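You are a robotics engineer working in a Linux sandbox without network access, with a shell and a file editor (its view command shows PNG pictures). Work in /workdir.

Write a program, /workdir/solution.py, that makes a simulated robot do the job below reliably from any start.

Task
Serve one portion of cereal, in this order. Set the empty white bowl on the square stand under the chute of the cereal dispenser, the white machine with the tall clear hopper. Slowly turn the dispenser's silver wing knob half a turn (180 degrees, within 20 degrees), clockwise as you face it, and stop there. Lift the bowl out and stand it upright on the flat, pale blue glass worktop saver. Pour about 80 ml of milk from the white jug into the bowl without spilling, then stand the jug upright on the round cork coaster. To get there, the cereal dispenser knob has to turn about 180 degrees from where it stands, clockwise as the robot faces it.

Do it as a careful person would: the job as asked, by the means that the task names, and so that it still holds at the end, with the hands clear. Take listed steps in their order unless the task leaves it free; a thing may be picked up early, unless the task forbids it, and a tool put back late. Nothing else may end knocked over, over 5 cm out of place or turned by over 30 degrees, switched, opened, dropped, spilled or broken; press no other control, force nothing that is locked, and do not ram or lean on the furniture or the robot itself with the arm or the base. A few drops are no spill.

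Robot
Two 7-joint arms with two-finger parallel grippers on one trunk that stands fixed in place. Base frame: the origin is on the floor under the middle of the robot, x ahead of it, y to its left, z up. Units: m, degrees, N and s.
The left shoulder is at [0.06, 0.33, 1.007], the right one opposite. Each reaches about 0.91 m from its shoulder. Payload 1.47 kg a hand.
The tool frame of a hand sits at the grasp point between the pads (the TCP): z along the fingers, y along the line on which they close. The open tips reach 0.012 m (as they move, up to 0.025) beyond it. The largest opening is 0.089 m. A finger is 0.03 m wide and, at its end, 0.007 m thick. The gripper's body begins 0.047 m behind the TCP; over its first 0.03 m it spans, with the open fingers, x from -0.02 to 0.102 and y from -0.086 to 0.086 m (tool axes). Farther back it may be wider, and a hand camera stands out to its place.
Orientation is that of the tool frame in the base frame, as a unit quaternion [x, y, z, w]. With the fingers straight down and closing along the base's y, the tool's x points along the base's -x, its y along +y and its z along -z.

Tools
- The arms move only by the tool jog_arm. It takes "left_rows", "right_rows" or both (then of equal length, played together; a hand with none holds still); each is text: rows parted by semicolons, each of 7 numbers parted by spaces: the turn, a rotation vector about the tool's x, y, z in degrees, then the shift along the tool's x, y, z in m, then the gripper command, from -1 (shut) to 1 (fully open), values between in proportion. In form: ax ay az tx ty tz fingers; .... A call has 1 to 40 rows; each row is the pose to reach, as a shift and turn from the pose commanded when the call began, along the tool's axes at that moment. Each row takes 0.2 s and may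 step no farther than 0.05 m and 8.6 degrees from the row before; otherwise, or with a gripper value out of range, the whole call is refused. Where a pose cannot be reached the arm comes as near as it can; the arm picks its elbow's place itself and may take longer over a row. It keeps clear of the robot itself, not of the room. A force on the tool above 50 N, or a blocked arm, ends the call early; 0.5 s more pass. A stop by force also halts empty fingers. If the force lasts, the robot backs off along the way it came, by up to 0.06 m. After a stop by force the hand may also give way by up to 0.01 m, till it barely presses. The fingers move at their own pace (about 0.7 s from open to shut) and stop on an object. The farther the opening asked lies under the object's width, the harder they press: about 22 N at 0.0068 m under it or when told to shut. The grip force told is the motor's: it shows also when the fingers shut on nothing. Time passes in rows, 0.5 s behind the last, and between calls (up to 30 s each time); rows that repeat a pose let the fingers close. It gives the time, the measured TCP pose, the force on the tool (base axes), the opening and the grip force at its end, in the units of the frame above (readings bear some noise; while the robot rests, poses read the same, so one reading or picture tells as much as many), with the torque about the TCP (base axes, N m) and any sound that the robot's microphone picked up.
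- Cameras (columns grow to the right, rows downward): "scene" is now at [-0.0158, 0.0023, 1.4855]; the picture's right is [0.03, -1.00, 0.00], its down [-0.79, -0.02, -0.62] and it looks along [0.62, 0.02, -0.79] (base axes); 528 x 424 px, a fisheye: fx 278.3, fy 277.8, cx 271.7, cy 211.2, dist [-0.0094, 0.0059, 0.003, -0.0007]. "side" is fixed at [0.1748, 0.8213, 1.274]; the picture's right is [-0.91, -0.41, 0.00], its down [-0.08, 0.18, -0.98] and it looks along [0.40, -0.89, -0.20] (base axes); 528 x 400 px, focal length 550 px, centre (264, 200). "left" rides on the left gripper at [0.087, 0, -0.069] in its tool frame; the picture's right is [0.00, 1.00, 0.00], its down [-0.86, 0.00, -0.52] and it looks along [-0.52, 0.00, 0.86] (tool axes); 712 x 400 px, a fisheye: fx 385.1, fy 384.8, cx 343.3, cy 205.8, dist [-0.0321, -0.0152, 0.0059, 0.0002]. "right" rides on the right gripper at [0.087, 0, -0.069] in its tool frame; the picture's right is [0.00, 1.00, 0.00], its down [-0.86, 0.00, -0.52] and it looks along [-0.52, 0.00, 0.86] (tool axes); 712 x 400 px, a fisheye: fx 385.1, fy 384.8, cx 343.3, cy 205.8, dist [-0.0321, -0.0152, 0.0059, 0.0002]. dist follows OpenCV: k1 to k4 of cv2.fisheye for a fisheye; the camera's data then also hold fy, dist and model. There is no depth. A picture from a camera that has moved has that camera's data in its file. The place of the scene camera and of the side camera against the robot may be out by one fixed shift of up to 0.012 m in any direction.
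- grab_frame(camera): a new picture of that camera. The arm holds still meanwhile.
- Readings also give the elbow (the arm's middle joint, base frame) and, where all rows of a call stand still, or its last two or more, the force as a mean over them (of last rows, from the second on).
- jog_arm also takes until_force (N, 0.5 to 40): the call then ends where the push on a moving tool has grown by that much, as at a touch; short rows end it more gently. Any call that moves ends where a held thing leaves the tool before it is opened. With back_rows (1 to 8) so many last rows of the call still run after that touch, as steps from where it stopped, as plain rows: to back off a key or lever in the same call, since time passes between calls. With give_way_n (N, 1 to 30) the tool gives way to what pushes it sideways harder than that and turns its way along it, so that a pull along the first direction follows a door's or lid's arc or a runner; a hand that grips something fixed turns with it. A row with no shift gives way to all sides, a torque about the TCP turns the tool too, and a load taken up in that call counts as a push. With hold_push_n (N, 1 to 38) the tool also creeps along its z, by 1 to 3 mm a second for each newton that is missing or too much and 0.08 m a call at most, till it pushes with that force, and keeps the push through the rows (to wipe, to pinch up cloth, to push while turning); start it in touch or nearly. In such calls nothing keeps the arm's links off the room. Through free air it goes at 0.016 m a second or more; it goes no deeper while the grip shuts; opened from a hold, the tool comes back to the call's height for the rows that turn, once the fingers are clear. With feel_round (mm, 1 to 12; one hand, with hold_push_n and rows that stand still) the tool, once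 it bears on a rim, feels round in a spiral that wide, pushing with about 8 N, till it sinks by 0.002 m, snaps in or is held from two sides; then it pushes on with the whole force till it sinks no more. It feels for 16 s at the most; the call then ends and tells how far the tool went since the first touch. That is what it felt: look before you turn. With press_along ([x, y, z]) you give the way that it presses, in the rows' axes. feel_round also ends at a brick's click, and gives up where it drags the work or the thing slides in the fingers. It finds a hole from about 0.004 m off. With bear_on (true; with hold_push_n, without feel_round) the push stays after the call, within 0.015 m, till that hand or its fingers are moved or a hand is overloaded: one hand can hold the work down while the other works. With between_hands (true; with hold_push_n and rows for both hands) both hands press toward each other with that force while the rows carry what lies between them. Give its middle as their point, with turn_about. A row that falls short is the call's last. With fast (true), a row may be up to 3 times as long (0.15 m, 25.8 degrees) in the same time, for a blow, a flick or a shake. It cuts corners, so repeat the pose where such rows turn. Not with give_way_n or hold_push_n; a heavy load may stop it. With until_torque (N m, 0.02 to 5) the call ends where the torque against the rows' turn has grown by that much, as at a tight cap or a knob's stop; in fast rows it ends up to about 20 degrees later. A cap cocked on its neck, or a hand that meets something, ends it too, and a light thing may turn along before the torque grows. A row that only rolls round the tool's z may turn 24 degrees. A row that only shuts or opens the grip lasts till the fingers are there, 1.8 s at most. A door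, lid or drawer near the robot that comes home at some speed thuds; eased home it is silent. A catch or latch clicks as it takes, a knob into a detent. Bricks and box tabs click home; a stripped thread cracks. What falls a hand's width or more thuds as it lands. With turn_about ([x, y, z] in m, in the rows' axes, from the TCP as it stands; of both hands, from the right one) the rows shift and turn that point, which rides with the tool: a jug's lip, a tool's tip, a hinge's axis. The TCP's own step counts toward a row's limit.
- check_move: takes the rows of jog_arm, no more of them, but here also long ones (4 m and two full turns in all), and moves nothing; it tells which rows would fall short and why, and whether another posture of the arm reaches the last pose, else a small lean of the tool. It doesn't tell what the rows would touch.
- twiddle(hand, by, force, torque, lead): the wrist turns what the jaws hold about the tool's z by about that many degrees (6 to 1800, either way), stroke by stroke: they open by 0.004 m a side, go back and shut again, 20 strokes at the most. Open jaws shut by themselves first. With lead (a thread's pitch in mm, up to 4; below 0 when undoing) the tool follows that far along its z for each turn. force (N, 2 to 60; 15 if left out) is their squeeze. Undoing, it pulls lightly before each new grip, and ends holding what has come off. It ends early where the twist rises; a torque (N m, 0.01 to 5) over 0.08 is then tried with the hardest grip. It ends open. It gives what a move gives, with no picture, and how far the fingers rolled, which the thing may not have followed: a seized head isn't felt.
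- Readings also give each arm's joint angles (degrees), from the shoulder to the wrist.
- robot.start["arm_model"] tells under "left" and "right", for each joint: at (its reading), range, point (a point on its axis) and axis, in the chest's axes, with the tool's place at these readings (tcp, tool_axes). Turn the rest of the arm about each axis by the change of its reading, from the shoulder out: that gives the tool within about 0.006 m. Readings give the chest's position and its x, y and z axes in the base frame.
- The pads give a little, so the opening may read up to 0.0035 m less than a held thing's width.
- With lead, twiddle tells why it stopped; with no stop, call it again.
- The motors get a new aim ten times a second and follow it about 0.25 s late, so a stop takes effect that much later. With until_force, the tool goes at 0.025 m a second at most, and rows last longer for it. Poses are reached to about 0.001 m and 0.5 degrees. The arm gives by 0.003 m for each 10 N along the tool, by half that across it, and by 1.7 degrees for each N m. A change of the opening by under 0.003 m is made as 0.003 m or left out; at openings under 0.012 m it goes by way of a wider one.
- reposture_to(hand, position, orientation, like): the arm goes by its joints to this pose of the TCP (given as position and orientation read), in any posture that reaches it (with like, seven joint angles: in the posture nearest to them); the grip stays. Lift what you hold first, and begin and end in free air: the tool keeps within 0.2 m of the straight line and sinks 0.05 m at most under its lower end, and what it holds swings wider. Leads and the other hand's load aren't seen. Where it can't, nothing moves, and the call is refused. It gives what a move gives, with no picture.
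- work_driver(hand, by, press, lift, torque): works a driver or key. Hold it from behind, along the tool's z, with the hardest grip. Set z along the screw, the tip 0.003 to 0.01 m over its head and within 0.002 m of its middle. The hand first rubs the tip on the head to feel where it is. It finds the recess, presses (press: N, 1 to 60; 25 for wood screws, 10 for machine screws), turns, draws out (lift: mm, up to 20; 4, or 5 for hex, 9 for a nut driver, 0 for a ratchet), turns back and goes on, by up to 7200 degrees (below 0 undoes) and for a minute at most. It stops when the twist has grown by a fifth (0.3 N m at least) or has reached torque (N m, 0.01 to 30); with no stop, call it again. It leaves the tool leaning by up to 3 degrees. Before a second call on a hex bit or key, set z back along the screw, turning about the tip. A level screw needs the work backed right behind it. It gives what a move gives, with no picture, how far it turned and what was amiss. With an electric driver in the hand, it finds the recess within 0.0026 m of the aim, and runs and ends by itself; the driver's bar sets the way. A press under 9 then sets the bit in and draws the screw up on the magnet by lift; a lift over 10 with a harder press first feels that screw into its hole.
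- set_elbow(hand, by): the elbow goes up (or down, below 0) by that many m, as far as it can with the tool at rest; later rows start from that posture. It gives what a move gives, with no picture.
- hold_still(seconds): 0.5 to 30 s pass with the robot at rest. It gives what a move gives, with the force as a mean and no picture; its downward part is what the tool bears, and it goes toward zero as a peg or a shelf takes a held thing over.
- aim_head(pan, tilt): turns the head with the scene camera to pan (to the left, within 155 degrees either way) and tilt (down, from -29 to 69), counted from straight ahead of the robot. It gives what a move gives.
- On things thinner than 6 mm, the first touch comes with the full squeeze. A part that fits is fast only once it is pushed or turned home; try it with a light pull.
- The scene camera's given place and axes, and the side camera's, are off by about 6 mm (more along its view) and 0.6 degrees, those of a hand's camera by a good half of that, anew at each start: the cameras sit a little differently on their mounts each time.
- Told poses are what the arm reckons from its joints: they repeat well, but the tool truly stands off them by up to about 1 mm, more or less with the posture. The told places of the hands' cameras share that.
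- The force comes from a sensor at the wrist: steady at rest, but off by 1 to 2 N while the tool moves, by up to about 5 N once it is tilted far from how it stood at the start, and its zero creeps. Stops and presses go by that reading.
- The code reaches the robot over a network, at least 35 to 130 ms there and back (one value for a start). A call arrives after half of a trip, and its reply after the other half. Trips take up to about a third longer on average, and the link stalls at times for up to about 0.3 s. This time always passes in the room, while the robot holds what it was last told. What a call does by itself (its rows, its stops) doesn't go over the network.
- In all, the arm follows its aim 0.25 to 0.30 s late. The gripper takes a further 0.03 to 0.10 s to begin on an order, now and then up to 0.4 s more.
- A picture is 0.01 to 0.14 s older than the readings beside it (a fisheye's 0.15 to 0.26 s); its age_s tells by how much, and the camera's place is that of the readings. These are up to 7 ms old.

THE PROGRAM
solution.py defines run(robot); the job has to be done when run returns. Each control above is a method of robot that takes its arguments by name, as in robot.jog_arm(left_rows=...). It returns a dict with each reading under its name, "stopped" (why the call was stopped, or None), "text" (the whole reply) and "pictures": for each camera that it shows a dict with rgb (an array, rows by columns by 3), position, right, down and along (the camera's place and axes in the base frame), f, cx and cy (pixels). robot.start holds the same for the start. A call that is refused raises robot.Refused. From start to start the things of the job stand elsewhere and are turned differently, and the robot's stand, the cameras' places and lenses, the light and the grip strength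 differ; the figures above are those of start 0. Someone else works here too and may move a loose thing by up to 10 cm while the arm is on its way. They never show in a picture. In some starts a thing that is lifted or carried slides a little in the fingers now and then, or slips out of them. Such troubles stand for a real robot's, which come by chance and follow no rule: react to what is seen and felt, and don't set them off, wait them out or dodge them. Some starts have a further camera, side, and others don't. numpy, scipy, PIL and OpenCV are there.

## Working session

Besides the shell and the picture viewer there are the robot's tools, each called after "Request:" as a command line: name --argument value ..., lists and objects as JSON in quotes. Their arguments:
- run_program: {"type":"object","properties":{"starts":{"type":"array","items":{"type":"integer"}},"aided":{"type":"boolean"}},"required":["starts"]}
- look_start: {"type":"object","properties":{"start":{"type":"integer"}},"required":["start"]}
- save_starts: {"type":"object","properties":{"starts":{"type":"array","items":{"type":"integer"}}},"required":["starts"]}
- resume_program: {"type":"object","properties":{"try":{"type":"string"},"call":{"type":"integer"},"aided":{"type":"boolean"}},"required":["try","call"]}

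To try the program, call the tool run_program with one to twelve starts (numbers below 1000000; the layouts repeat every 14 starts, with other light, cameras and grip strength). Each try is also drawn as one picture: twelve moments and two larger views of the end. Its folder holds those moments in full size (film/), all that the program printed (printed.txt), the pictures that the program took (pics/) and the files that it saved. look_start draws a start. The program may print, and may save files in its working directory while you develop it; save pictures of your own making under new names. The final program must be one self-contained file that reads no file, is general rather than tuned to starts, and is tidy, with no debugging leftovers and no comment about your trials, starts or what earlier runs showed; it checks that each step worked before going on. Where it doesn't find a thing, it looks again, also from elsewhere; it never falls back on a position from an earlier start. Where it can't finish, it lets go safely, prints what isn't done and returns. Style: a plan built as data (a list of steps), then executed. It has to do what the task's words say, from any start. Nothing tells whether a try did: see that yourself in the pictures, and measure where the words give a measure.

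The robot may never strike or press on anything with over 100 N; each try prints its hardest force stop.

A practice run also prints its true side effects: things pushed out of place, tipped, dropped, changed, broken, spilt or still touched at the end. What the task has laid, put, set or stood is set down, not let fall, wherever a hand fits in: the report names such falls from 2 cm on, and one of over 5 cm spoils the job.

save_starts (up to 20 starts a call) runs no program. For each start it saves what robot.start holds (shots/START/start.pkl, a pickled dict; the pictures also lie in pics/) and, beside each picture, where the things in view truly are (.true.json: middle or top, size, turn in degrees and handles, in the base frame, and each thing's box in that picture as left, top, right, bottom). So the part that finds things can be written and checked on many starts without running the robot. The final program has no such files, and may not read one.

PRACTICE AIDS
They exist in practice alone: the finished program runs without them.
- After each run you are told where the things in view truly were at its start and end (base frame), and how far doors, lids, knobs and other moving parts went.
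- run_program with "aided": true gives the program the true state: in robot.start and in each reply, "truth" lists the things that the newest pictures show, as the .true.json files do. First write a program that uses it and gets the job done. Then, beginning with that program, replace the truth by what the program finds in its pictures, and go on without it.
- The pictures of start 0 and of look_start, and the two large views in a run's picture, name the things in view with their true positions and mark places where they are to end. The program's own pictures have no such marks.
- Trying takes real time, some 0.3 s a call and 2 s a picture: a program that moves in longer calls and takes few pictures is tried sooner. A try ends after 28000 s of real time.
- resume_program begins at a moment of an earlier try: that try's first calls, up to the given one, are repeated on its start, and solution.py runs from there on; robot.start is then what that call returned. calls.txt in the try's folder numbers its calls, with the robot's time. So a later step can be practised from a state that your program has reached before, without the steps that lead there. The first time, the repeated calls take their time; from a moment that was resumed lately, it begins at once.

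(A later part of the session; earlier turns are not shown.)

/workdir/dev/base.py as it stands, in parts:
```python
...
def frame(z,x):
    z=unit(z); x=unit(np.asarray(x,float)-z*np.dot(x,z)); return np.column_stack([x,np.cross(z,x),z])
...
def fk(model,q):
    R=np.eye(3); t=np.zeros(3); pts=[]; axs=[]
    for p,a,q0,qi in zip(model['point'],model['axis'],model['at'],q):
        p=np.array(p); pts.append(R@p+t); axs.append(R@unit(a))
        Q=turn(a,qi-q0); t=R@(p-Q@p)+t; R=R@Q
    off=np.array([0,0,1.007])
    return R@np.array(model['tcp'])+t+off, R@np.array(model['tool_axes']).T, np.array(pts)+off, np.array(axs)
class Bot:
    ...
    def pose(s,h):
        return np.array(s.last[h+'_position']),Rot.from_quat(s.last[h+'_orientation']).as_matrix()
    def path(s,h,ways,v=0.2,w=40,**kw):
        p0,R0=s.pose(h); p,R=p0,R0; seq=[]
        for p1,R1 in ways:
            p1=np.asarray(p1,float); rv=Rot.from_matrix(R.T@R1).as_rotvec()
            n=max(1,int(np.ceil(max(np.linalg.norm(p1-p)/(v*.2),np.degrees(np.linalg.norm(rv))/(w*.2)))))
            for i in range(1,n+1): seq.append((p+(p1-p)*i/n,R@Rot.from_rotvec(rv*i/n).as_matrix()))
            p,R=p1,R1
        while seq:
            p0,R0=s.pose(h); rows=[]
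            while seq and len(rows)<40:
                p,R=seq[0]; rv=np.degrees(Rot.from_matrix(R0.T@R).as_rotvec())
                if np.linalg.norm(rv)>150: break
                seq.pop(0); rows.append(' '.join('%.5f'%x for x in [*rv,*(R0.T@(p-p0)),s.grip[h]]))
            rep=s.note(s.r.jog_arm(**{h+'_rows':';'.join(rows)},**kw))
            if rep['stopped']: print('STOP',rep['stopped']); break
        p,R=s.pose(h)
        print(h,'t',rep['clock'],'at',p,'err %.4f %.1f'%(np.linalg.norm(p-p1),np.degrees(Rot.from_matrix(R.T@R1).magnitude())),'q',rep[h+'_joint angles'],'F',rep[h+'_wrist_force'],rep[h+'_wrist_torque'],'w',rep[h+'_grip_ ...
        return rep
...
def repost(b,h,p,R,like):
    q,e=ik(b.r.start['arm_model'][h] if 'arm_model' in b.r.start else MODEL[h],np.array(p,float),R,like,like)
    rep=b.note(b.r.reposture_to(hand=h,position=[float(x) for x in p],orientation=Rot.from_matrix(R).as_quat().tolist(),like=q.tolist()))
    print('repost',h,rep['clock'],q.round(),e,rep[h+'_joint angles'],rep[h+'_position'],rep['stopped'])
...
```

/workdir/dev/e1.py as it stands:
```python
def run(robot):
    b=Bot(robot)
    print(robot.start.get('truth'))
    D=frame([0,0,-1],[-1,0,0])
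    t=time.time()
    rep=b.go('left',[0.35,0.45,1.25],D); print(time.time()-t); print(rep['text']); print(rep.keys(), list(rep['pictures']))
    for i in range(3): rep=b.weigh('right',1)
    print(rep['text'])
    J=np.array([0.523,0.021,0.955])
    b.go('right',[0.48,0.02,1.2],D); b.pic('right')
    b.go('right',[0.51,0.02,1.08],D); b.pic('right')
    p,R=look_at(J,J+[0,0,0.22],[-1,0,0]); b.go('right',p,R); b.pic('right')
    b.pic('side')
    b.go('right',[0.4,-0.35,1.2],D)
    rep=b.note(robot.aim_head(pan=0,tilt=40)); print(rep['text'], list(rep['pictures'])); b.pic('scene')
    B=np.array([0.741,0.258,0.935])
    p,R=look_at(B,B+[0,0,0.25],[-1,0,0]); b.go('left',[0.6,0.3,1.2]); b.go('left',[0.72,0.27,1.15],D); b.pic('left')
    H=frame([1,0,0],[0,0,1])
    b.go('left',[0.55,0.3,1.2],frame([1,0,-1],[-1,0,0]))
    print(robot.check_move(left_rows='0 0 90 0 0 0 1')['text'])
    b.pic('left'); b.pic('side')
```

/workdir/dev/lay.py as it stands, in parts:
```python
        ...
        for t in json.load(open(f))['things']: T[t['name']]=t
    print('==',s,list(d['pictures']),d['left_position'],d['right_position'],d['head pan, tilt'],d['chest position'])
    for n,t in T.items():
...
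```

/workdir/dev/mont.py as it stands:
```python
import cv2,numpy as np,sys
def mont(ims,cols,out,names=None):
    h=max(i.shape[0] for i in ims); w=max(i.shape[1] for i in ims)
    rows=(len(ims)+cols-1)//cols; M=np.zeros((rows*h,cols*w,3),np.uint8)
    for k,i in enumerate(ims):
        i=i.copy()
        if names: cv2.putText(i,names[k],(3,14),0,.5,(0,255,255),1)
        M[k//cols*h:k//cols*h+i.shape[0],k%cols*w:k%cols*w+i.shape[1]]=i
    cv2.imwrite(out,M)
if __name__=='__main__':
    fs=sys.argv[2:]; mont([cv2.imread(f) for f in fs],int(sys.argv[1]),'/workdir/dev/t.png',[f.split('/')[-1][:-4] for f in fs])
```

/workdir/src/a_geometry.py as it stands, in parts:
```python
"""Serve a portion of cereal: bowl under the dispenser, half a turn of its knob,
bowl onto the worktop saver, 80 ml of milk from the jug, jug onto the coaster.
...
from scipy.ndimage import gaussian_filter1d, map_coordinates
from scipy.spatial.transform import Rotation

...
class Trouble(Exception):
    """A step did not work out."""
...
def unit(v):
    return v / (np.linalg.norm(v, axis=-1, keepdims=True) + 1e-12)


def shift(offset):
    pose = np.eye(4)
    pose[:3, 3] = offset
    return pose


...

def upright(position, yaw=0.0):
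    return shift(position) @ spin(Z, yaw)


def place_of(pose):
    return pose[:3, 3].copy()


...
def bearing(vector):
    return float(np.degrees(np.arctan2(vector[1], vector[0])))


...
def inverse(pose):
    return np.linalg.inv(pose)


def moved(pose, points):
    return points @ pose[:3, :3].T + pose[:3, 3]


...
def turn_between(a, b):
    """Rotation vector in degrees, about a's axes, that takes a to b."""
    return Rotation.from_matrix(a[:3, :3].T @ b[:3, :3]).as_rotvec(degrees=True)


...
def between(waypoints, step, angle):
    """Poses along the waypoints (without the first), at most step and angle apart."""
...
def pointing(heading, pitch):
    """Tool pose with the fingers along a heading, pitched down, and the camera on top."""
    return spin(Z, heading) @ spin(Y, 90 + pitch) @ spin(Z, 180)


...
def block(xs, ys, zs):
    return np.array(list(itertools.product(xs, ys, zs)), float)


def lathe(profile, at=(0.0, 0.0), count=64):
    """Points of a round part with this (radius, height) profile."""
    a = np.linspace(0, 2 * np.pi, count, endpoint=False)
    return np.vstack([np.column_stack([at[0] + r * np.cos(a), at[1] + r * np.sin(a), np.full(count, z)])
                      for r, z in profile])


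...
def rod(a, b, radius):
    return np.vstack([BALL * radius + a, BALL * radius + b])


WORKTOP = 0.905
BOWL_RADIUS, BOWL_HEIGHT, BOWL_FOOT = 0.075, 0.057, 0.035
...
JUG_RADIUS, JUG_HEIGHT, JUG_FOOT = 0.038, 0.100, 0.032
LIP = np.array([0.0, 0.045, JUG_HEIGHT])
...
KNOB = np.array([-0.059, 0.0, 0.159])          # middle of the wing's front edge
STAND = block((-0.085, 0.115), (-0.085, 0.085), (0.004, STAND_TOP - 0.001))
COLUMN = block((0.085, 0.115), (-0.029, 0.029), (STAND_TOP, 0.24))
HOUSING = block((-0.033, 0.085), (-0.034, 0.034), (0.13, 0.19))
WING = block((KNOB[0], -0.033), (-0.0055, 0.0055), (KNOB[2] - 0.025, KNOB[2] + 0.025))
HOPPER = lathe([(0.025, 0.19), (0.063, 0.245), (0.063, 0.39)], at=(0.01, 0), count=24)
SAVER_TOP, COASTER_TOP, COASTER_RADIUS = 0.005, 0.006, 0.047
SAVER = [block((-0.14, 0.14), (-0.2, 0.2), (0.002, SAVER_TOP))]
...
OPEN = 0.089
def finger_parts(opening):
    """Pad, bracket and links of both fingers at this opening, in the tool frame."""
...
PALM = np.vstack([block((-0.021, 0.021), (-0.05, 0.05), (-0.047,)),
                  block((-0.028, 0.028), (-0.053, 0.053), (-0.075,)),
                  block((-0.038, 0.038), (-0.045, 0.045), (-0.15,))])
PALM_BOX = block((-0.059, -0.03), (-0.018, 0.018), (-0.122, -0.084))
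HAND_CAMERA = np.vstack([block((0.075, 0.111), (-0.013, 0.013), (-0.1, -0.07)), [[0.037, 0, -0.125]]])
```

View /workdir/dev/t.png

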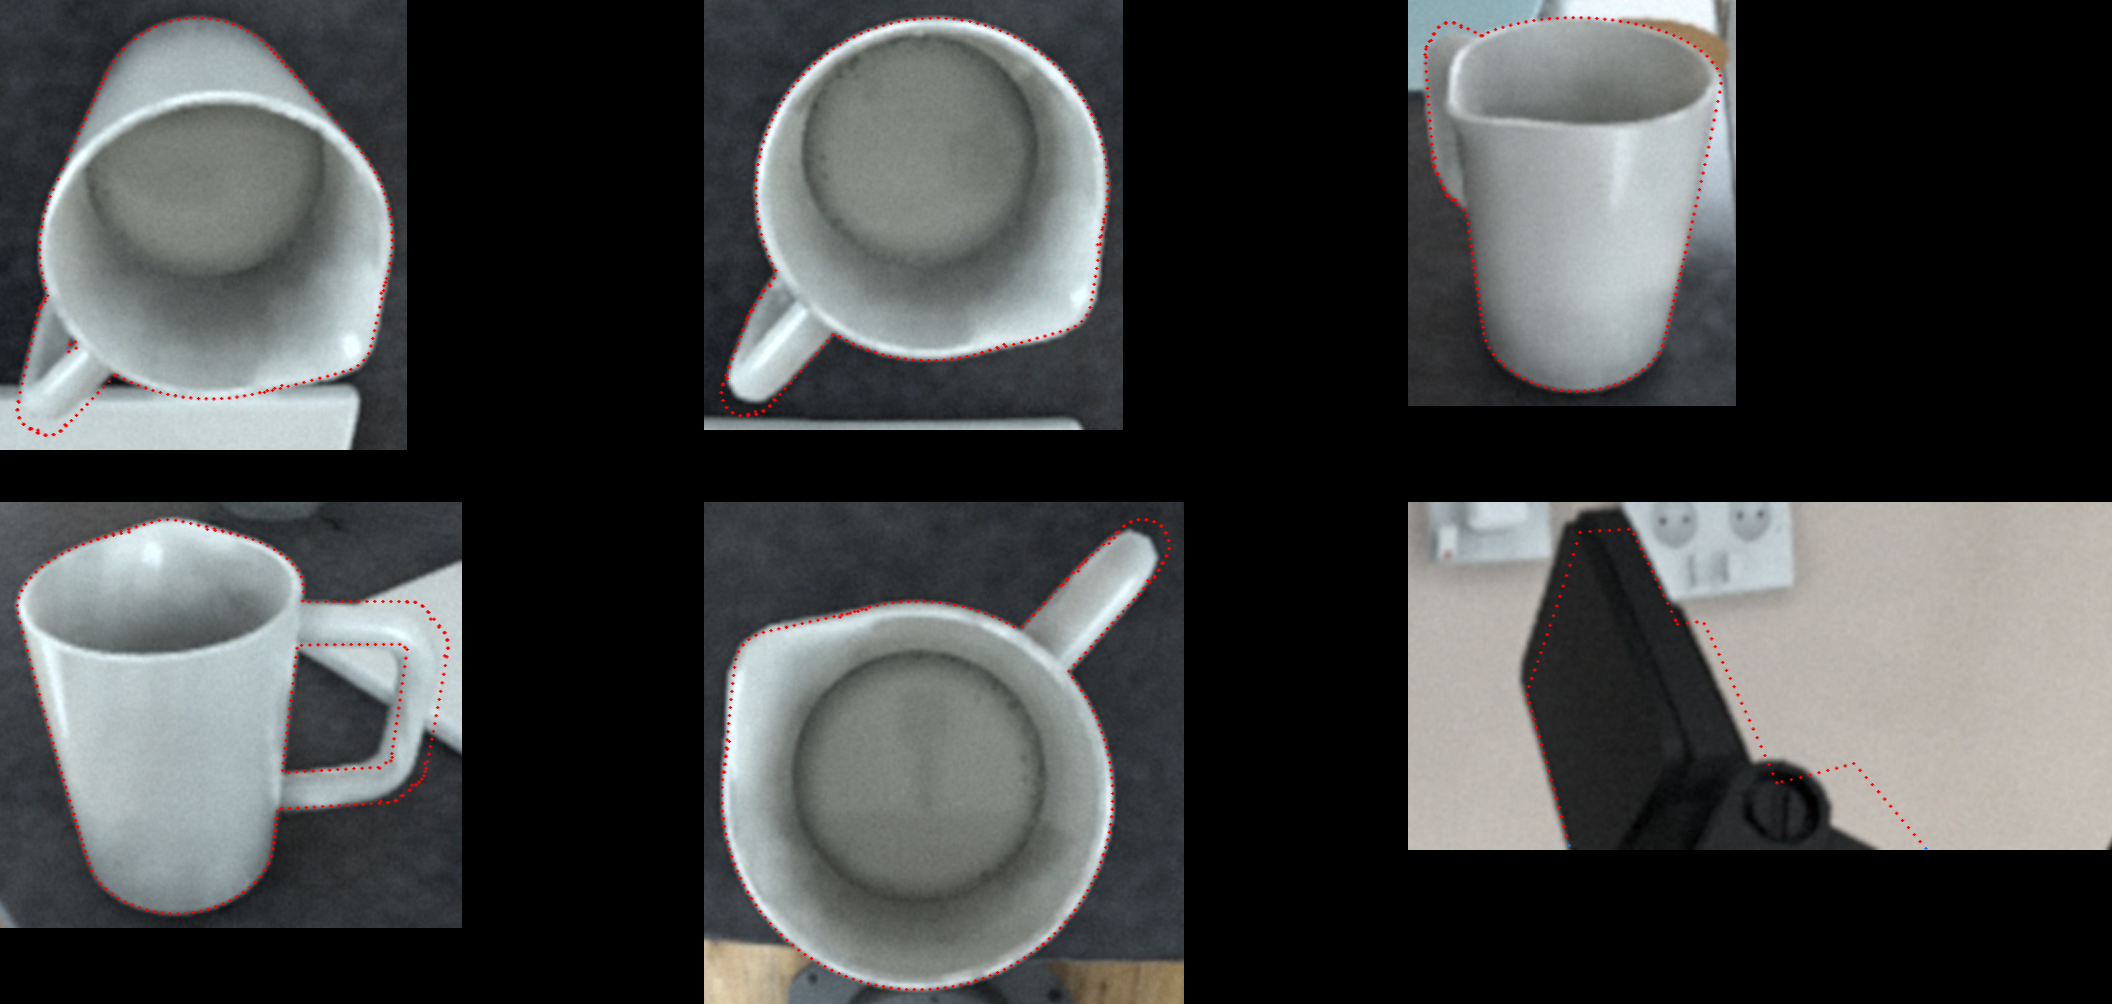

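```bash
cd /workdir; sed -i 's/^from scipy.spatial.transform import Rotation/from scipy.spatial import ConvexHull\nfrom scipy.spatial.transform import Rotation/' src/a_geometry.py
cat > src/d_arms.py <<'E'


# ---------------------------------------------------------------- room and reach

def edge_points(part, spacing=0.014):
    """Corners of a convex part and points along its edges."""
    hull = ConvexHull(part)
    points = [part[hull.vertices]]
    for face, neighbours in enumerate(hull.neighbors):
        for corner, other in enumerate(neighbours):
            if face < other and hull.equations[face, :3] @ hull.equations[other, :3] < 0.9:
                a, b = part[np.delete(hull.simplices[face], corner)]
                points.append(np.linspace(a, b, int(np.linalg.norm(b - a) / spacing) + 2)[1:-1])
    return np.vstack(points)


def hand_points(opening):
    parts = [PALM, PALM_BOX, HAND_CAMERA, lathe([(0.046, -0.16), (0.05, -0.29)], count=8)]
    return np.vstack([edge_points(part) for part in parts] + [edge_points(part, 1) for part in finger_parts(opening)])


BULK = {"bowl": [lathe([(BOWL_FOOT + 0.01, 0), (0.066, 0.033), (0.077, BOWL_HEIGHT)], count=16)],
        "jug": [np.vstack([lathe([(0.034, 0), (0.039, JUG_HEIGHT)], count=12), LIP]),
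                block((0.03, 0.081), (-0.006, 0.006), (0.018, 0.092))],
        "dispenser": [COLUMN, HOUSING, WING, HOPPER, lathe([(0.025, 0), (0.025, 0.014)], count=8)[:, ::-1] + KNOB + 0.016 * X]}
SUPPORTS = {"dispenser": [STAND], "saver": SAVER, "coaster": [lathe([(0.048, 0), (0.048, COASTER_TOP)], count=8)]}
# Keep-out zones for the wall and the rest of the kitchen's things, behind and beyond the work place.
KEEP_OUT = {"dispenser": [block((0.28, 1), (-2, 2), (0, 1)), block((0.135, 0.3), (-0.09, 0.09), (0, 0.2))],
            "saver": [block((0.17, 0.3), (-0.3, 0.3), (0, 0.2)), block((-0.07, 0.3), (-0.7, -0.31), (0, 0.26))]}
COUNTER = block((0.38, 1.2), (-2, 2), (0, WORKTOP))


class Obstacles:
    """Convex parts in the base frame; tells how far points keep from them."""

    def __init__(self, parts):
        self.parts = [(np.unique(ConvexHull(part).equations.round(6), axis=0).astype(np.float32),
                       part.min(axis=0) - 0.12, part.max(axis=0) + 0.12) for part in parts]

    def gap(self, points):
        flat = points.reshape(-1, 3).astype(np.float32)
        gaps = np.full(len(flat), 0.12, np.float32)
        for planes, low, high in self.parts:
            near = np.flatnonzero(np.all((flat > low) & (flat < high), axis=1))
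            depth = (planes[:, :3] @ flat[near].T + planes[:, 3:]).max(axis=0, initial=-1)
            gaps[near] = np.minimum(gaps[near], depth)
        return gaps.reshape(points.shape[:-1])

    def sweep(self, poses, points):
        """The least gap of these points at each of the poses."""
        placed = points.astype(np.float32) @ poses[..., :3, :3].swapaxes(-1, -2).astype(np.float32)
        return self.gap(placed + poses[..., None, :3, 3].astype(np.float32)).min(axis=-1)


def subdivided(routes, count):
    """Routes (route, waypoint, 4, 4) with each leg cut into count steps."""
    a, b = routes[:, :-1], routes[:, 1:]
    share = np.arange(1, count + 1)[:, None] / count
    turns = Rotation.from_matrix((a[..., :3, :3].swapaxes(-1, -2) @ b[..., :3, :3]).reshape(-1, 3, 3)).as_rotvec()
    steps = Rotation.from_rotvec((turns[:, None] * share).reshape(-1, 3)).as_matrix()
    poses = np.repeat(a[:, :, None], count, axis=2)
    poses[..., :3, :3] = poses[..., :3, :3] @ steps.reshape(*poses.shape[:3], 3, 3)
    poses[..., :3, 3] += (b - a)[:, :, None, :3, 3] * share
    return np.concatenate([routes[:, :1], poses.reshape(len(routes), -1, 4, 4)], axis=1)


class Linkage:
    """An arm's kinematics, for many postures at once."""

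    LINK_RADIUS = 0.06

    def __init__(self, model, chest):
        self.zero = np.array(model["at"], float)
        self.low, self.high = np.array(model["range"], float).T
        self.points = moved(chest, np.array(model["point"], float))
        self.axes = unit(np.array(model["axis"], float) @ chest[:3, :3].T)
        tool = shift(model["tcp"])
        tool[:3, :3] = Rotation.from_matrix(np.array(model["tool_axes"]).T).as_matrix()
        self.tool = chest @ tool

    def forward(self, postures):
        """Tool poses, joint points and joint axes."""
        link = np.tile(np.eye(4), (len(postures), 1, 1))
        points, axes = [], []
        for point, axis, angles in zip(self.points, self.axes, np.radians(postures - self.zero).T):
            points.append(link[:, :3, :3] @ point + link[:, :3, 3])
            axes.append(link[:, :3, :3] @ axis)
            cross = np.cross(np.eye(3), axis)
            turn = np.zeros_like(link)
            turn[:, :3, :3] = np.sin(angles)[:, None, None] * cross + (1 - np.cos(angles))[:, None, None] * cross @ cross
            turn[:, :3, 3] = -turn[:, :3, :3] @ point
            link = link + link @ turn
        return link @ self.tool, np.stack(points, axis=1), np.stack(axes, axis=1)

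    def solve(self, targets, postures, rounds, tidy=0.0):
        """Postures near the given ones that reach the targets, and by how much they miss.

        tidy draws the elbow up while the tool stays.
        """
        for done in range(rounds + 1):
            tools, points, axes = self.forward(postures)
            twist = np.cross(tools[:, :3, :3], targets[:, :3, :3], axis=1).sum(axis=2) / 2
            angle = np.arctan2(np.linalg.norm(twist, axis=1), ((tools * targets)[:, :3, :3].sum(axis=(1, 2)) - 1) / 2)
            miss = np.hstack([(targets - tools)[:, :3, 3], 0.3 * unit(twist) * angle[:, None]])
            if done == rounds:
                return postures, np.linalg.norm(miss, axis=1)
            slopes = np.concatenate([np.cross(axes, tools[:, None, :3, 3] - points), 0.3 * axes], axis=2)
            wish = np.zeros_like(postures)
            if tidy and done < rounds - 3:
                wish[:, :3] = tidy * np.cross(axes[:, :3], points[:, 3:4] - points[:, :3])[..., 2]
                miss -= np.einsum("njk,nj->nk", slopes, wish)
            gram = slopes.swapaxes(1, 2) @ slopes + 1e-4 * np.eye(6)
            step = np.degrees(wish + (slopes @ np.linalg.solve(gram, miss[..., None]))[..., 0])
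            step /= np.maximum(1, np.abs(step).max(axis=1, keepdims=True) / 25)
            postures = np.clip(postures + step, self.low, self.high)

    def seeds(self, target):
        """Elbow-up postures towards the target, with the wrist wound in different ways."""
        ahead = self.axes[0, 2] * bearing(place_of(target) - self.points[0])
        return np.array([(ahead, 10, 0, 110, forearm, 50, roll)
                         for forearm in (-100, 0, 100) for roll in (-120, 0, 120)], float)

    def margin(self, postures):
        """Degrees to the nearest joint limit or to the stretched elbow."""
        ends = np.minimum(postures - self.low, self.high - postures).min(axis=-1)
        return np.minimum(ends, postures[..., 3] - 22)

    def bones(self, postures):
        """Points along the middle of upper arm and forearm."""
        tools, points, _ = self.forward(postures)
        wrist = tools[:, :3, 3] - 0.247 * tools[:, :3, 2]
        chain = np.stack([points[:, 1], points[:, 3], points[:, 4], wrist], axis=1)
        return np.concatenate([np.linspace(chain[:, i], chain[:, i + 1], n, axis=1)
                               for i, n in enumerate((4, 7, 2))], axis=1)

    def follow(self, paths, postures, obstacles):
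        """Run along paths (path, pose, 4, 4) from the postures; gives each one's cost, or infinity."""
        margin, gap = self.margin(postures), np.full(len(paths), np.inf)
        lurch, travel = np.zeros(len(paths)), np.zeros(len(paths))
        for before, targets in zip(paths.swapaxes(0, 1), paths.swapaxes(0, 1)[1:]):
            following, miss = self.solve(targets, postures, 4, tidy=0.1)
            change = np.abs(following - postures).max(axis=1)
            stride = np.linalg.norm((targets - before)[:, :3] * (40, 40, 40, 250), axis=(1, 2))
            lurch, travel = np.maximum(lurch, change / (stride + 3)), travel + change
            margin = np.minimum(margin, np.where(miss < 0.003, self.margin(following), -1))
            gap = np.minimum(gap, obstacles.gap(self.bones(following)).min(axis=1) - self.LINK_RADIUS)
            postures = following
        cost = 0.5 * np.maximum(30 - margin, 0) + 3 * lurch + 0.01 * travel + 400 * np.maximum(0.03 - gap, 0)
        return np.where((margin > 4) & (gap > 0.005), cost, np.inf)


# ---------------------------------------------------------------- moving

class Arm:
    """One arm with its gripper and its camera."""

    def __init__(self, robot, readings, side):
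        self.robot, self.readings, self.side = robot, readings, side
        self.sign = 1 if side == "left" else -1
        chest = shift(readings["chest position"])
        chest[:3, :3] = np.array(readings["chest axes"]).T
        self.linkage = Linkage(readings["arm_model"][side], chest)
        self.asked_opening = OPEN
        self.mount_error = np.eye(4)
        self.load = None                 # name of the thing in the fingers
        self.hold = np.eye(4)            # its pose in the tool frame

    def reading(self, name):
        return self.readings[f"{self.side}_{name}"]

    @property
    def pose(self):
        pose = shift(self.reading("position"))
        pose[:3, :3] = Rotation.from_quat(self.reading("orientation")).as_matrix()
        return pose

    @property
    def posture(self):
        return np.array(self.reading("joint angles"), float)

    @property
    def opening(self):
        return self.reading("grip_width")

    def call(self, control, **arguments):
        try:
            reply = getattr(self.robot, control)(**arguments)
        except self.robot.Refused as refusal:
            raise Trouble(f"{control} was refused: {refusal}") from None
        self.readings.update(reply)
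        return reply

    def rows(self, poses):
        start, fingers = self.pose, np.clip(2 * self.asked_opening / OPEN - 1, -1, 1)
        rows = [(*turn_between(start, pose), *place_of(inverse(start) @ pose), fingers) for pose in poses]
        return {f"{self.side}_rows": "; ".join(" ".join(f"{value:.5f}" for value in row) for row in rows)}

    def jog(self, poses, **options):
        """Play these poses, 0.2 s each. Gives why the arm stopped early, or None."""
        while poses:
            start = self.pose
            batch = list(itertools.takewhile(lambda pose: np.linalg.norm(turn_between(start, pose)) < 170, poses[:40]))
            stopped = self.call("jog_arm", **self.rows(batch), **options)["stopped"]
            if stopped:
                return stopped
            poses = poses[len(batch):]
        return None

    def move(self, waypoints, speed=0.15, rate=35, **options):
        """Go along straight legs through the waypoints, starting and stopping gently."""
        fine = [self.pose] + between([self.pose, *waypoints], speed * 0.05, rate * 0.05)
        marks = [0, 1, 3, 6, *range(10, len(fine) - 7, 4), *(len(fine) - 1 - k for k in (6, 3, 1, 0))]
        stopped = self.jog([fine[i] for i in sorted(set(marks)) if 0 < i < len(fine)], **options)
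        if stopped:
            raise Trouble(f"the {self.side} arm {stopped}")
        if (np.linalg.norm(place_of(self.pose) - place_of(fine[-1])) > 0.007
                or np.linalg.norm(turn_between(self.pose, fine[-1])) > 3):
            raise Trouble(f"the {self.side} arm fell short of its goal")

    def fingers(self, opening):
        self.asked_opening = opening
        self.jog([self.pose])

    def can_follow(self, waypoints):
        return "fall short" not in self.call("check_move", **self.rows(waypoints))["text"]

    def reposture(self, posture, pose):
        reply = self.call("reposture_to", hand=self.side, position=place_of(pose).tolist(),
                          orientation=Rotation.from_matrix(pose[:3, :3]).as_quat().tolist(), like=posture.tolist())
        if reply["stopped"]:
            raise Trouble(f"the {self.side} arm {reply['stopped']}")

    def swing(self, posture, pose):
        """Go to the posture by the joints, in hops short enough to keep near that line."""
        hops = int(np.ceil(np.abs(posture - self.posture).max() / 90))
        for via in np.linspace(self.posture, posture, hops + 1)[1:-1]:
            self.reposture(via, self.linkage.forward(via[None])[0][0])
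        self.reposture(posture, pose)

    def parts(self):
        """Convex parts of the arm and its hand, in the base frame."""
        bones = self.linkage.bones(self.posture[None])[0]
        hand = [PALM, PALM_BOX, HAND_CAMERA, rod((0, 0, -0.17), (0, 0, -0.25), 0.055), *finger_parts(self.opening)]
        return ([rod(a, b, 0.075) for a, b in zip(bones[::3], bones[3::3])]
                + [moved(self.pose, part) for part in hand])
E
cat > dev/t6.py <<'E'
from lib import *
d=pickle.load(open('shots/0/start.pkl','rb'))
for side in('left','right'):
    a=Arm(None,d,side); L=a.linkage
    for P in (shift([.36,.5*a.sign,1.2])@pointing(0,40),shift([.36,.55*a.sign,1.2])@pointing(0,45),shift([.34,.5*a.sign,1.18])@pointing(20*a.sign,45)):
        S=L.seeds(P); t=time.time(); q,m=L.solve(np.tile(P,(len(S),1,1)),S,40,tidy=.5)
        print(side,time.time()-t); print(np.unique(np.c_[q,m*1000,L.margin(q),L.forward(q)[1][:,3,2]*100].round(),axis=0)[:9])
print(len(hand_points(.05)))
E
python3 dev/t6.py | head -60
```

```text
left 0.015697479248046875
[[-141.  -74.   23.  133.   85.  131.  175.  519.    0.  113.]
 [ -67.  -24.    3.  113. -132.  -71.  108.    0.   24.  130.]
 [ -51.  -53.    0.  138.   41.   64.  -59.    0.   43.  123.]
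 [ -49.  -53.   -1.  139.   40.   63.  -58.    0.   42.  123.]
 [ -45.  -53.   -3.  139.   37.   61.  -56.    0.   42.  123.]
 [ -38.  -53.   -6.  140.   32.   58.  -52.    0.   41.  122.]
 [ -29.  -55.  -11.  140.   24.   55.  -46.    0.   41.  122.]
 [ -16.  -58.  -18.  141.   12.   52.  -36.    0.   40.  121.]
 [  26.  -40.  -38.  104. -175.  -62. -175.  186.    0.  126.]]
left 0.015149831771850586
[[-150.  -69.   30.  124.   85.  132.  175.  497.    0.  115.]
 [ -71.  -13.    6.  101. -137.  -74.  109.    0.   21.  130.]
 [ -55.  -42.   -1.  130.   39.   68.  -63.    0.   51.  126.]
 [ -53.  -42.   -2.  130.   37.   67.  -62.    0.   51.  126.]
 [ -50.  -42.   -4.  130.   36.   66.  -61.    0.   51.  126.]
 [ -44.  -43.   -7.  131.   32.   64.  -58.    0.   50.  126.]
 [ -35.  -44.  -12.  131.   26.   61.  -53.    0.   50.  125.]
 [ -23.  -47.  -19.  132.   16.   58.  -45.    0.   49.  124.]
 [  40.  -36.  -52.   90. -175.  -72. -175.  213.    0.  126.]]
left 0.014937639236450195
[[ -48.  -61.    5.  145.   26.   56.  -31.    0.   36.  119.]
 [ -47.  -61.    4.  145.   25.   56.  -30.    0.   36.  119.]
 [ -40.  -61.    1.  145.   18.   54.  -25.    0.   36.  120.]
 [ -35.  -61.   -2.  146.   12.   52.  -20.    0.   35.  119.]
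 [ -29.  -61.   -6.  146.    6.   52.  -15.    0.   35.  119.]
 [ -20.  -63.  -10.  146.   -4.   51.   -7.    0.   35.  119.]
 [ -15.  -63.  -13.  146.  -10.   52.   -2.    0.   35.  118.]
 [ -11.  -35.  -15.  115.  175.  -55.  174.    2.    0.  128.]
 [ -10.  -34.  -16.  113. -175.  -56. -175.  104.    0.  128.]]
right 0.015685081481933594
[[-141.  -74.   23.  133.   85.  131.  175.  519.    0.  113.]
 [ -67.  -24.    3.  113. -132.  -71.  108.    0.   24.  130.]
 [ -51.  -53.    0.  138.   41.   64.  -59.    0.   43.  123.]
 [ -49.  -53.   -1.  139.   40.   63.  -58.    0.   42.  123.]
 [ -45.  -53.   -3.  139.   37.   61.  -56.    0.   42.  123.]
 [ -38.  -53.   -6.  139.   32.   58.  -52.    0.   42.  122.]
 [ -29.  -55.  -11.  140.   24.   55.  -46.    0.   41.  122.]
 [ -16.  -58.  -18.  141.   12.   52.  -36.    0.   40.  121.]
 [  26.  -40.  -38.  104. -175.  -62. -175.  186.    0.  126.]]
right 0.015015602111816406
[[-150.  -69.   30.  124.   85.  132.  175.  497.    0.  115.]
 [ -71.  -13.    6.  101. -137.  -74.  109.    0.   21.  130.]
 [ -55.  -42.   -1.  130.   39.   68.  -63.    0.   51.  126.]
 [ -53.  -42.   -2.  130.   37.   67.  -62.    0.   51.  126.]
 [ -50.  -42.   -4.  130.   36.   66.  -61.    0.   51.  126.]
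 [ -44.  -43.   -7.  131.   32.   64.  -58.    0.   50.  126.]
 [ -35.  -44.  -12.  131.   26.   61.  -53.    0.   50.  125.]
 [ -23.  -46.  -19.  132.   16.   58.  -45.    0.   49.  124.]
 [  40.  -36.  -53.   90. -175.  -72. -175.  213.    0.  126.]]
right 0.015373945236206055
[[ -48.  -61.    5.  145.   26.   56.  -31.    0.   36.  119.]
 [ -47.  -61.    4.  145.   25.   56.  -30.    0.   36.  119.]
 [ -40.  -61.    1.  145.   18.   54.  -25.    0.   36.  120.]
 [ -35.  -61.   -2.  146.   12.   52.  -20.    0.   35.  119.]
 [ -29.  -61.   -6.  146.    6.   52.  -15.    0.   35.  119.]
 [ -20.  -63.  -10.  146.   -4.   51.   -7.    0.   35.  119.]
 [ -15.  -63.  -13.  146.  -10.   52.   -2.    0.   35.  118.]
 [ -11.  -35.  -15.  115.  175.  -55.  174.    2.    0.  128.]
 [ -10.  -34.  -16.  113. -175.  -56. -175.  104.    0.  128.]]
```

```bash
cd /workdir && ls -la . src dev runs && cat src/a_geometry.py
```

```text
.:
total 44
drwxr-xr-x  8 agent agent 4096 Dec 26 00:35 .
drwxr-xr-x 22 root  root  4096 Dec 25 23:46 ..
drwxr-xr-x  2 agent agent 4096 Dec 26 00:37 dev
drwxr-xr-x  2 agent agent 4096 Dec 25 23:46 pics
drwxr-xr-x  7 agent agent 4096 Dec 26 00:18 runs
drwxr-xr-x 22 agent agent 4096 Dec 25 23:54 shots
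-rw-r--r--  1 agent agent 8535 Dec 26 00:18 solution.py
drwxr-xr-x  2 agent agent 4096 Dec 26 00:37 src
drwxr-xr-x  3 agent agent 4096 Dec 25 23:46 start0

dev:
total 11728
drwxr-xr-x 2 agent agent    4096 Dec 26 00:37 .
drwxr-xr-x 8 agent agent    4096 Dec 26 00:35 ..
-rw-r--r-- 1 agent agent    7572 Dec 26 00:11 base.py
-rw-r--r-- 1 agent agent    1023 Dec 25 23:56 e1.py
-rw-r--r-- 1 agent agent    1128 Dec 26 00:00 e2.py
-rw-r--r-- 1 agent agent    2108 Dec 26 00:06 e3.py
-rw-r--r-- 1 agent agent    1732 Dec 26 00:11 e4.py
-rw-r--r-- 1 agent agent     963 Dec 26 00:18 e5.py
-rw-r--r-- 1 agent agent     485 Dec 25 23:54 lay.py
-rw-r--r-- 1 agent agent    1927 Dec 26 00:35 lib.py
-rwxr-xr-x 1 agent agent     264 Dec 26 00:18 m.sh
-rw-r--r-- 1 agent agent     570 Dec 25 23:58 mont.py
-rw-r--r-- 1 agent agent 3206689 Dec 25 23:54 scene_a.png
-rw-r--r-- 1 agent agent 3250104 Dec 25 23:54 scene_b.png
-rw-r--r-- 1 agent agent 3351219 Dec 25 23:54 side_a.png
-rw-r--r-- 1 agent agent 1449810 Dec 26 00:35 t.png
-rw-r--r-- 1 agent agent  663801 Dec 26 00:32 t1.png
-rw-r--r-- 1 agent agent     617 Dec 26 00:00 t1.py
-rw-r--r-- 1 agent agent    1336 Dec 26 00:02 t2.py
-rw-r--r-- 1 agent agent    2426 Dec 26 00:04 t3.py
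-rw-r--r-- 1 agent agent     879 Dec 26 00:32 t4.py
-rw-r--r-- 1 agent agent     674 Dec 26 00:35 t5.py
-rw-r--r-- 1 agent agent     524 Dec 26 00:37 t6.py

runs:
total 28
drwxr-xr-x 7 agent agent 4096 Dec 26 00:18 .
drwxr-xr-x 8 agent agent 4096 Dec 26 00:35 ..
drwxr-xr-x 4 agent agent 4096 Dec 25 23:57 002_start0
drwxr-xr-x 4 agent agent 4096 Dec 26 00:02 003_start0
drwxr-xr-x 4 agent agent 4096 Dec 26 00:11 004_start0
drwxr-xr-x 4 agent agent 4096 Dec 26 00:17 005_start0
drwxr-xr-x 4 agent agent 4096 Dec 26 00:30 006_start0

src:
total 44
drwxr-xr-x 2 agent agent  4096 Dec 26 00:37 .
drwxr-xr-x 8 agent agent  4096 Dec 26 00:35 ..
-rw-r--r-- 1 agent agent  6572 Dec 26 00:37 a_geometry.py
-rw-r--r-- 1 agent agent 10380 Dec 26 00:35 b_vision.py
-rw-r--r-- 1 agent agent 12732 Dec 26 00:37 d_arms.py
"""Serve a portion of cereal: bowl under the dispenser, half a turn of its knob,
bowl onto the worktop saver, 80 ml of milk from the jug, jug onto the coaster.

Poses are 4 x 4 matrices in the base frame; lengths are in m and angles in degrees.
"""
import itertools
from collections import namedtuple

import cv2
import numpy as np
from scipy.ndimage import gaussian_filter1d, map_coordinates
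from scipy.spatial import ConvexHull
from scipy.spatial.transform import Rotation

X, Y, Z = np.eye(3)


class Trouble(Exception):
    """A step did not work out."""


# ---------------------------------------------------------------- geometry

def unit(v):
    return v / (np.linalg.norm(v, axis=-1, keepdims=True) + 1e-12)


def shift(offset):
    pose = np.eye(4)
    pose[:3, 3] = offset
    return pose


def spin(axis, degrees):
    pose = np.eye(4)
    pose[:3, :3] = Rotation.from_rotvec(axis * degrees, degrees=True).as_matrix()
    return pose


def upright(position, yaw=0.0):
    return shift(position) @ spin(Z, yaw)


def place_of(pose):
    return pose[:3, 3].copy()


def yaw_of(pose):
    return float(np.degrees(np.arctan2(pose[1, 0] - pose[0, 1], pose[0, 0] + pose[1, 1])))


def tilt_of(pose):
    return float(np.degrees(np.arccos(np.clip(pose[2, 2], -1, 1))))


def bearing(vector):
    return float(np.degrees(np.arctan2(vector[1], vector[0])))


def wrapped(degrees):
    return (degrees + 180) % 360 - 180


def inverse(pose):
    return np.linalg.inv(pose)


def moved(pose, points):
    return points @ pose[:3, :3].T + pose[:3, 3]


def apart(a, b):
    """Level distance between two poses."""
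    return float(np.linalg.norm(a[:2, 3] - b[:2, 3]))


def turn_between(a, b):
    """Rotation vector in degrees, about a's axes, that takes a to b."""
    return Rotation.from_matrix(a[:3, :3].T @ b[:3, :3]).as_rotvec(degrees=True)


def nudged(pose, change):
    """The pose shifted by change[:3] and turned about its origin by change[3:]."""
    out = pose.copy()
    out[:3, :3] = Rotation.from_rotvec(change[3:], degrees=True).as_matrix() @ pose[:3, :3]
    out[:3, 3] += change[:3]
    return out


def between(waypoints, step, angle):
    """Poses along the waypoints (without the first), at most step and angle apart."""
    poses = []
    for a, b in zip(waypoints, waypoints[1:]):
        way, turn = place_of(b) - place_of(a), turn_between(a, b)
        count = int(max(1, np.ceil(np.linalg.norm(way) / step), np.ceil(np.linalg.norm(turn) / angle)))
        poses += [shift(way * i / count) @ a @ spin(turn, i / count) for i in range(1, count + 1)]
    return poses


def pointing(heading, pitch):
    """Tool pose with the fingers along a heading, pitched down, and the camera on top."""
    return spin(Z, heading) @ spin(Y, 90 + pitch) @ spin(Z, 180)


# ---------------------------------------------------------------- shapes
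# A shape is a list of convex parts, each given by points. A thing's origin is the
# middle of its foot.

def block(xs, ys, zs):
    return np.array(list(itertools.product(xs, ys, zs)), float)


def lathe(profile, at=(0.0, 0.0), count=64):
    """Points of a round part with this (radius, height) profile."""
    a = np.linspace(0, 2 * np.pi, count, endpoint=False)
    return np.vstack([np.column_stack([at[0] + r * np.cos(a), at[1] + r * np.sin(a), np.full(count, z)])
                      for r, z in profile])


BALL = unit(np.vstack([lathe([(np.cos(a), np.sin(a)) for a in np.radians([-60, -30, 0, 30, 60])], count=12),
                       Z, -Z]))


def rod(a, b, radius):
    return np.vstack([BALL * radius + a, BALL * radius + b])


WORKTOP = 0.905

BOWL_RADIUS, BOWL_HEIGHT, BOWL_FOOT = 0.075, 0.057, 0.035
BOWL_LEAN = 27                      # of its wall at the rim
BOWL = [lathe([(BOWL_FOOT, 0.0), (0.055, 0.024), (0.0615, 0.032), (0.066, 0.040),
               (BOWL_RADIUS, 0.0555), (0.074, BOWL_HEIGHT)])]

# The jug's handle lies along its x and its spout along its y.
JUG_RADIUS, JUG_HEIGHT, JUG_FOOT = 0.038, 0.100, 0.032
LIP = np.array([0.0, 0.045, JUG_HEIGHT])
HANDLE_PATH = [(0.036, 0, 0.086), (0.069, 0, 0.086), (0.075, 0, 0.079),
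               (0.075, 0, 0.032), (0.069, 0, 0.025), (0.034, 0, 0.024)]
JUG = [lathe([(JUG_FOOT - 0.002, 0.0), (JUG_FOOT, 0.003), (JUG_RADIUS, 0.099), (0.037, JUG_HEIGHT)]),
       np.vstack([lathe([(0.007, 0.099), (0.006, JUG_HEIGHT)], at=(0, 0.038), count=24),
                  block((-0.021, 0.021), (0.031,), (JUG_HEIGHT,)), [[0, 0.036, 0.07]]]),
       *(rod(a, b, 0.006) for a, b in zip(HANDLE_PATH, HANDLE_PATH[1:]))]

# The dispenser's origin lies under its chute; its knob faces along -x.
STAND_TOP = 0.011
KNOB = np.array([-0.059, 0.0, 0.159])          # middle of the wing's front edge
STAND = block((-0.085, 0.115), (-0.085, 0.085), (0.004, STAND_TOP - 0.001))
COLUMN = block((0.085, 0.115), (-0.029, 0.029), (STAND_TOP, 0.24))
HOUSING = block((-0.033, 0.085), (-0.034, 0.034), (0.13, 0.19))
WING = block((KNOB[0], -0.033), (-0.0055, 0.0055), (KNOB[2] - 0.025, KNOB[2] + 0.025))
HOPPER = lathe([(0.025, 0.19), (0.063, 0.245), (0.063, 0.39)], at=(0.01, 0), count=24)

SAVER_TOP, COASTER_TOP, COASTER_RADIUS = 0.005, 0.006, 0.047
SAVER = [block((-0.14, 0.14), (-0.2, 0.2), (0.002, SAVER_TOP))]
COASTER = [lathe([(COASTER_RADIUS, 0.0), (COASTER_RADIUS, COASTER_TOP)])]

SHAPES = {"bowl": BOWL, "jug": JUG, "saver": SAVER, "coaster": COASTER,
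          "dispenser": [STAND, COLUMN, HOUSING, WING, HOPPER]}

OPEN = 0.089


def finger_parts(opening):
    """Pad, bracket and links of both fingers at this opening, in the tool frame."""
    half = opening / 2
    tip = np.interp(opening, (0, 0.035, 0.07, OPEN), (0.0245, 0.024, 0.0185, 0.012))
    knuckle = np.interp(opening, (0, OPEN), (0.05, 0.086)), np.interp(opening, (0, OPEN), (-0.038, -0.073))
    parts = [block((-0.015, 0.015), (half, half + 0.007), (tip - 0.04, tip)),
             block((-0.009, 0.009), (half + 0.007, half + 0.015), (tip - 0.05, tip - 0.011)),
             np.vstack([block((-0.016, 0.016), (half + 0.002, half + 0.02), (tip - 0.04, tip - 0.056)),
                        block((-0.01, 0.01), (0.02, knuckle[0]), (knuckle[1],))])]
    return parts + [part * (1, -1, 1) for part in parts]


PALM = np.vstack([block((-0.021, 0.021), (-0.05, 0.05), (-0.047,)),
                  block((-0.028, 0.028), (-0.053, 0.053), (-0.075,)),
                  block((-0.038, 0.038), (-0.045, 0.045), (-0.15,))])
PALM_BOX = block((-0.059, -0.03), (-0.018, 0.018), (-0.122, -0.084))
HAND_CAMERA = np.vstack([block((0.075, 0.111), (-0.013, 0.013), (-0.1, -0.07)), [[0.037, 0, -0.125]]])
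```

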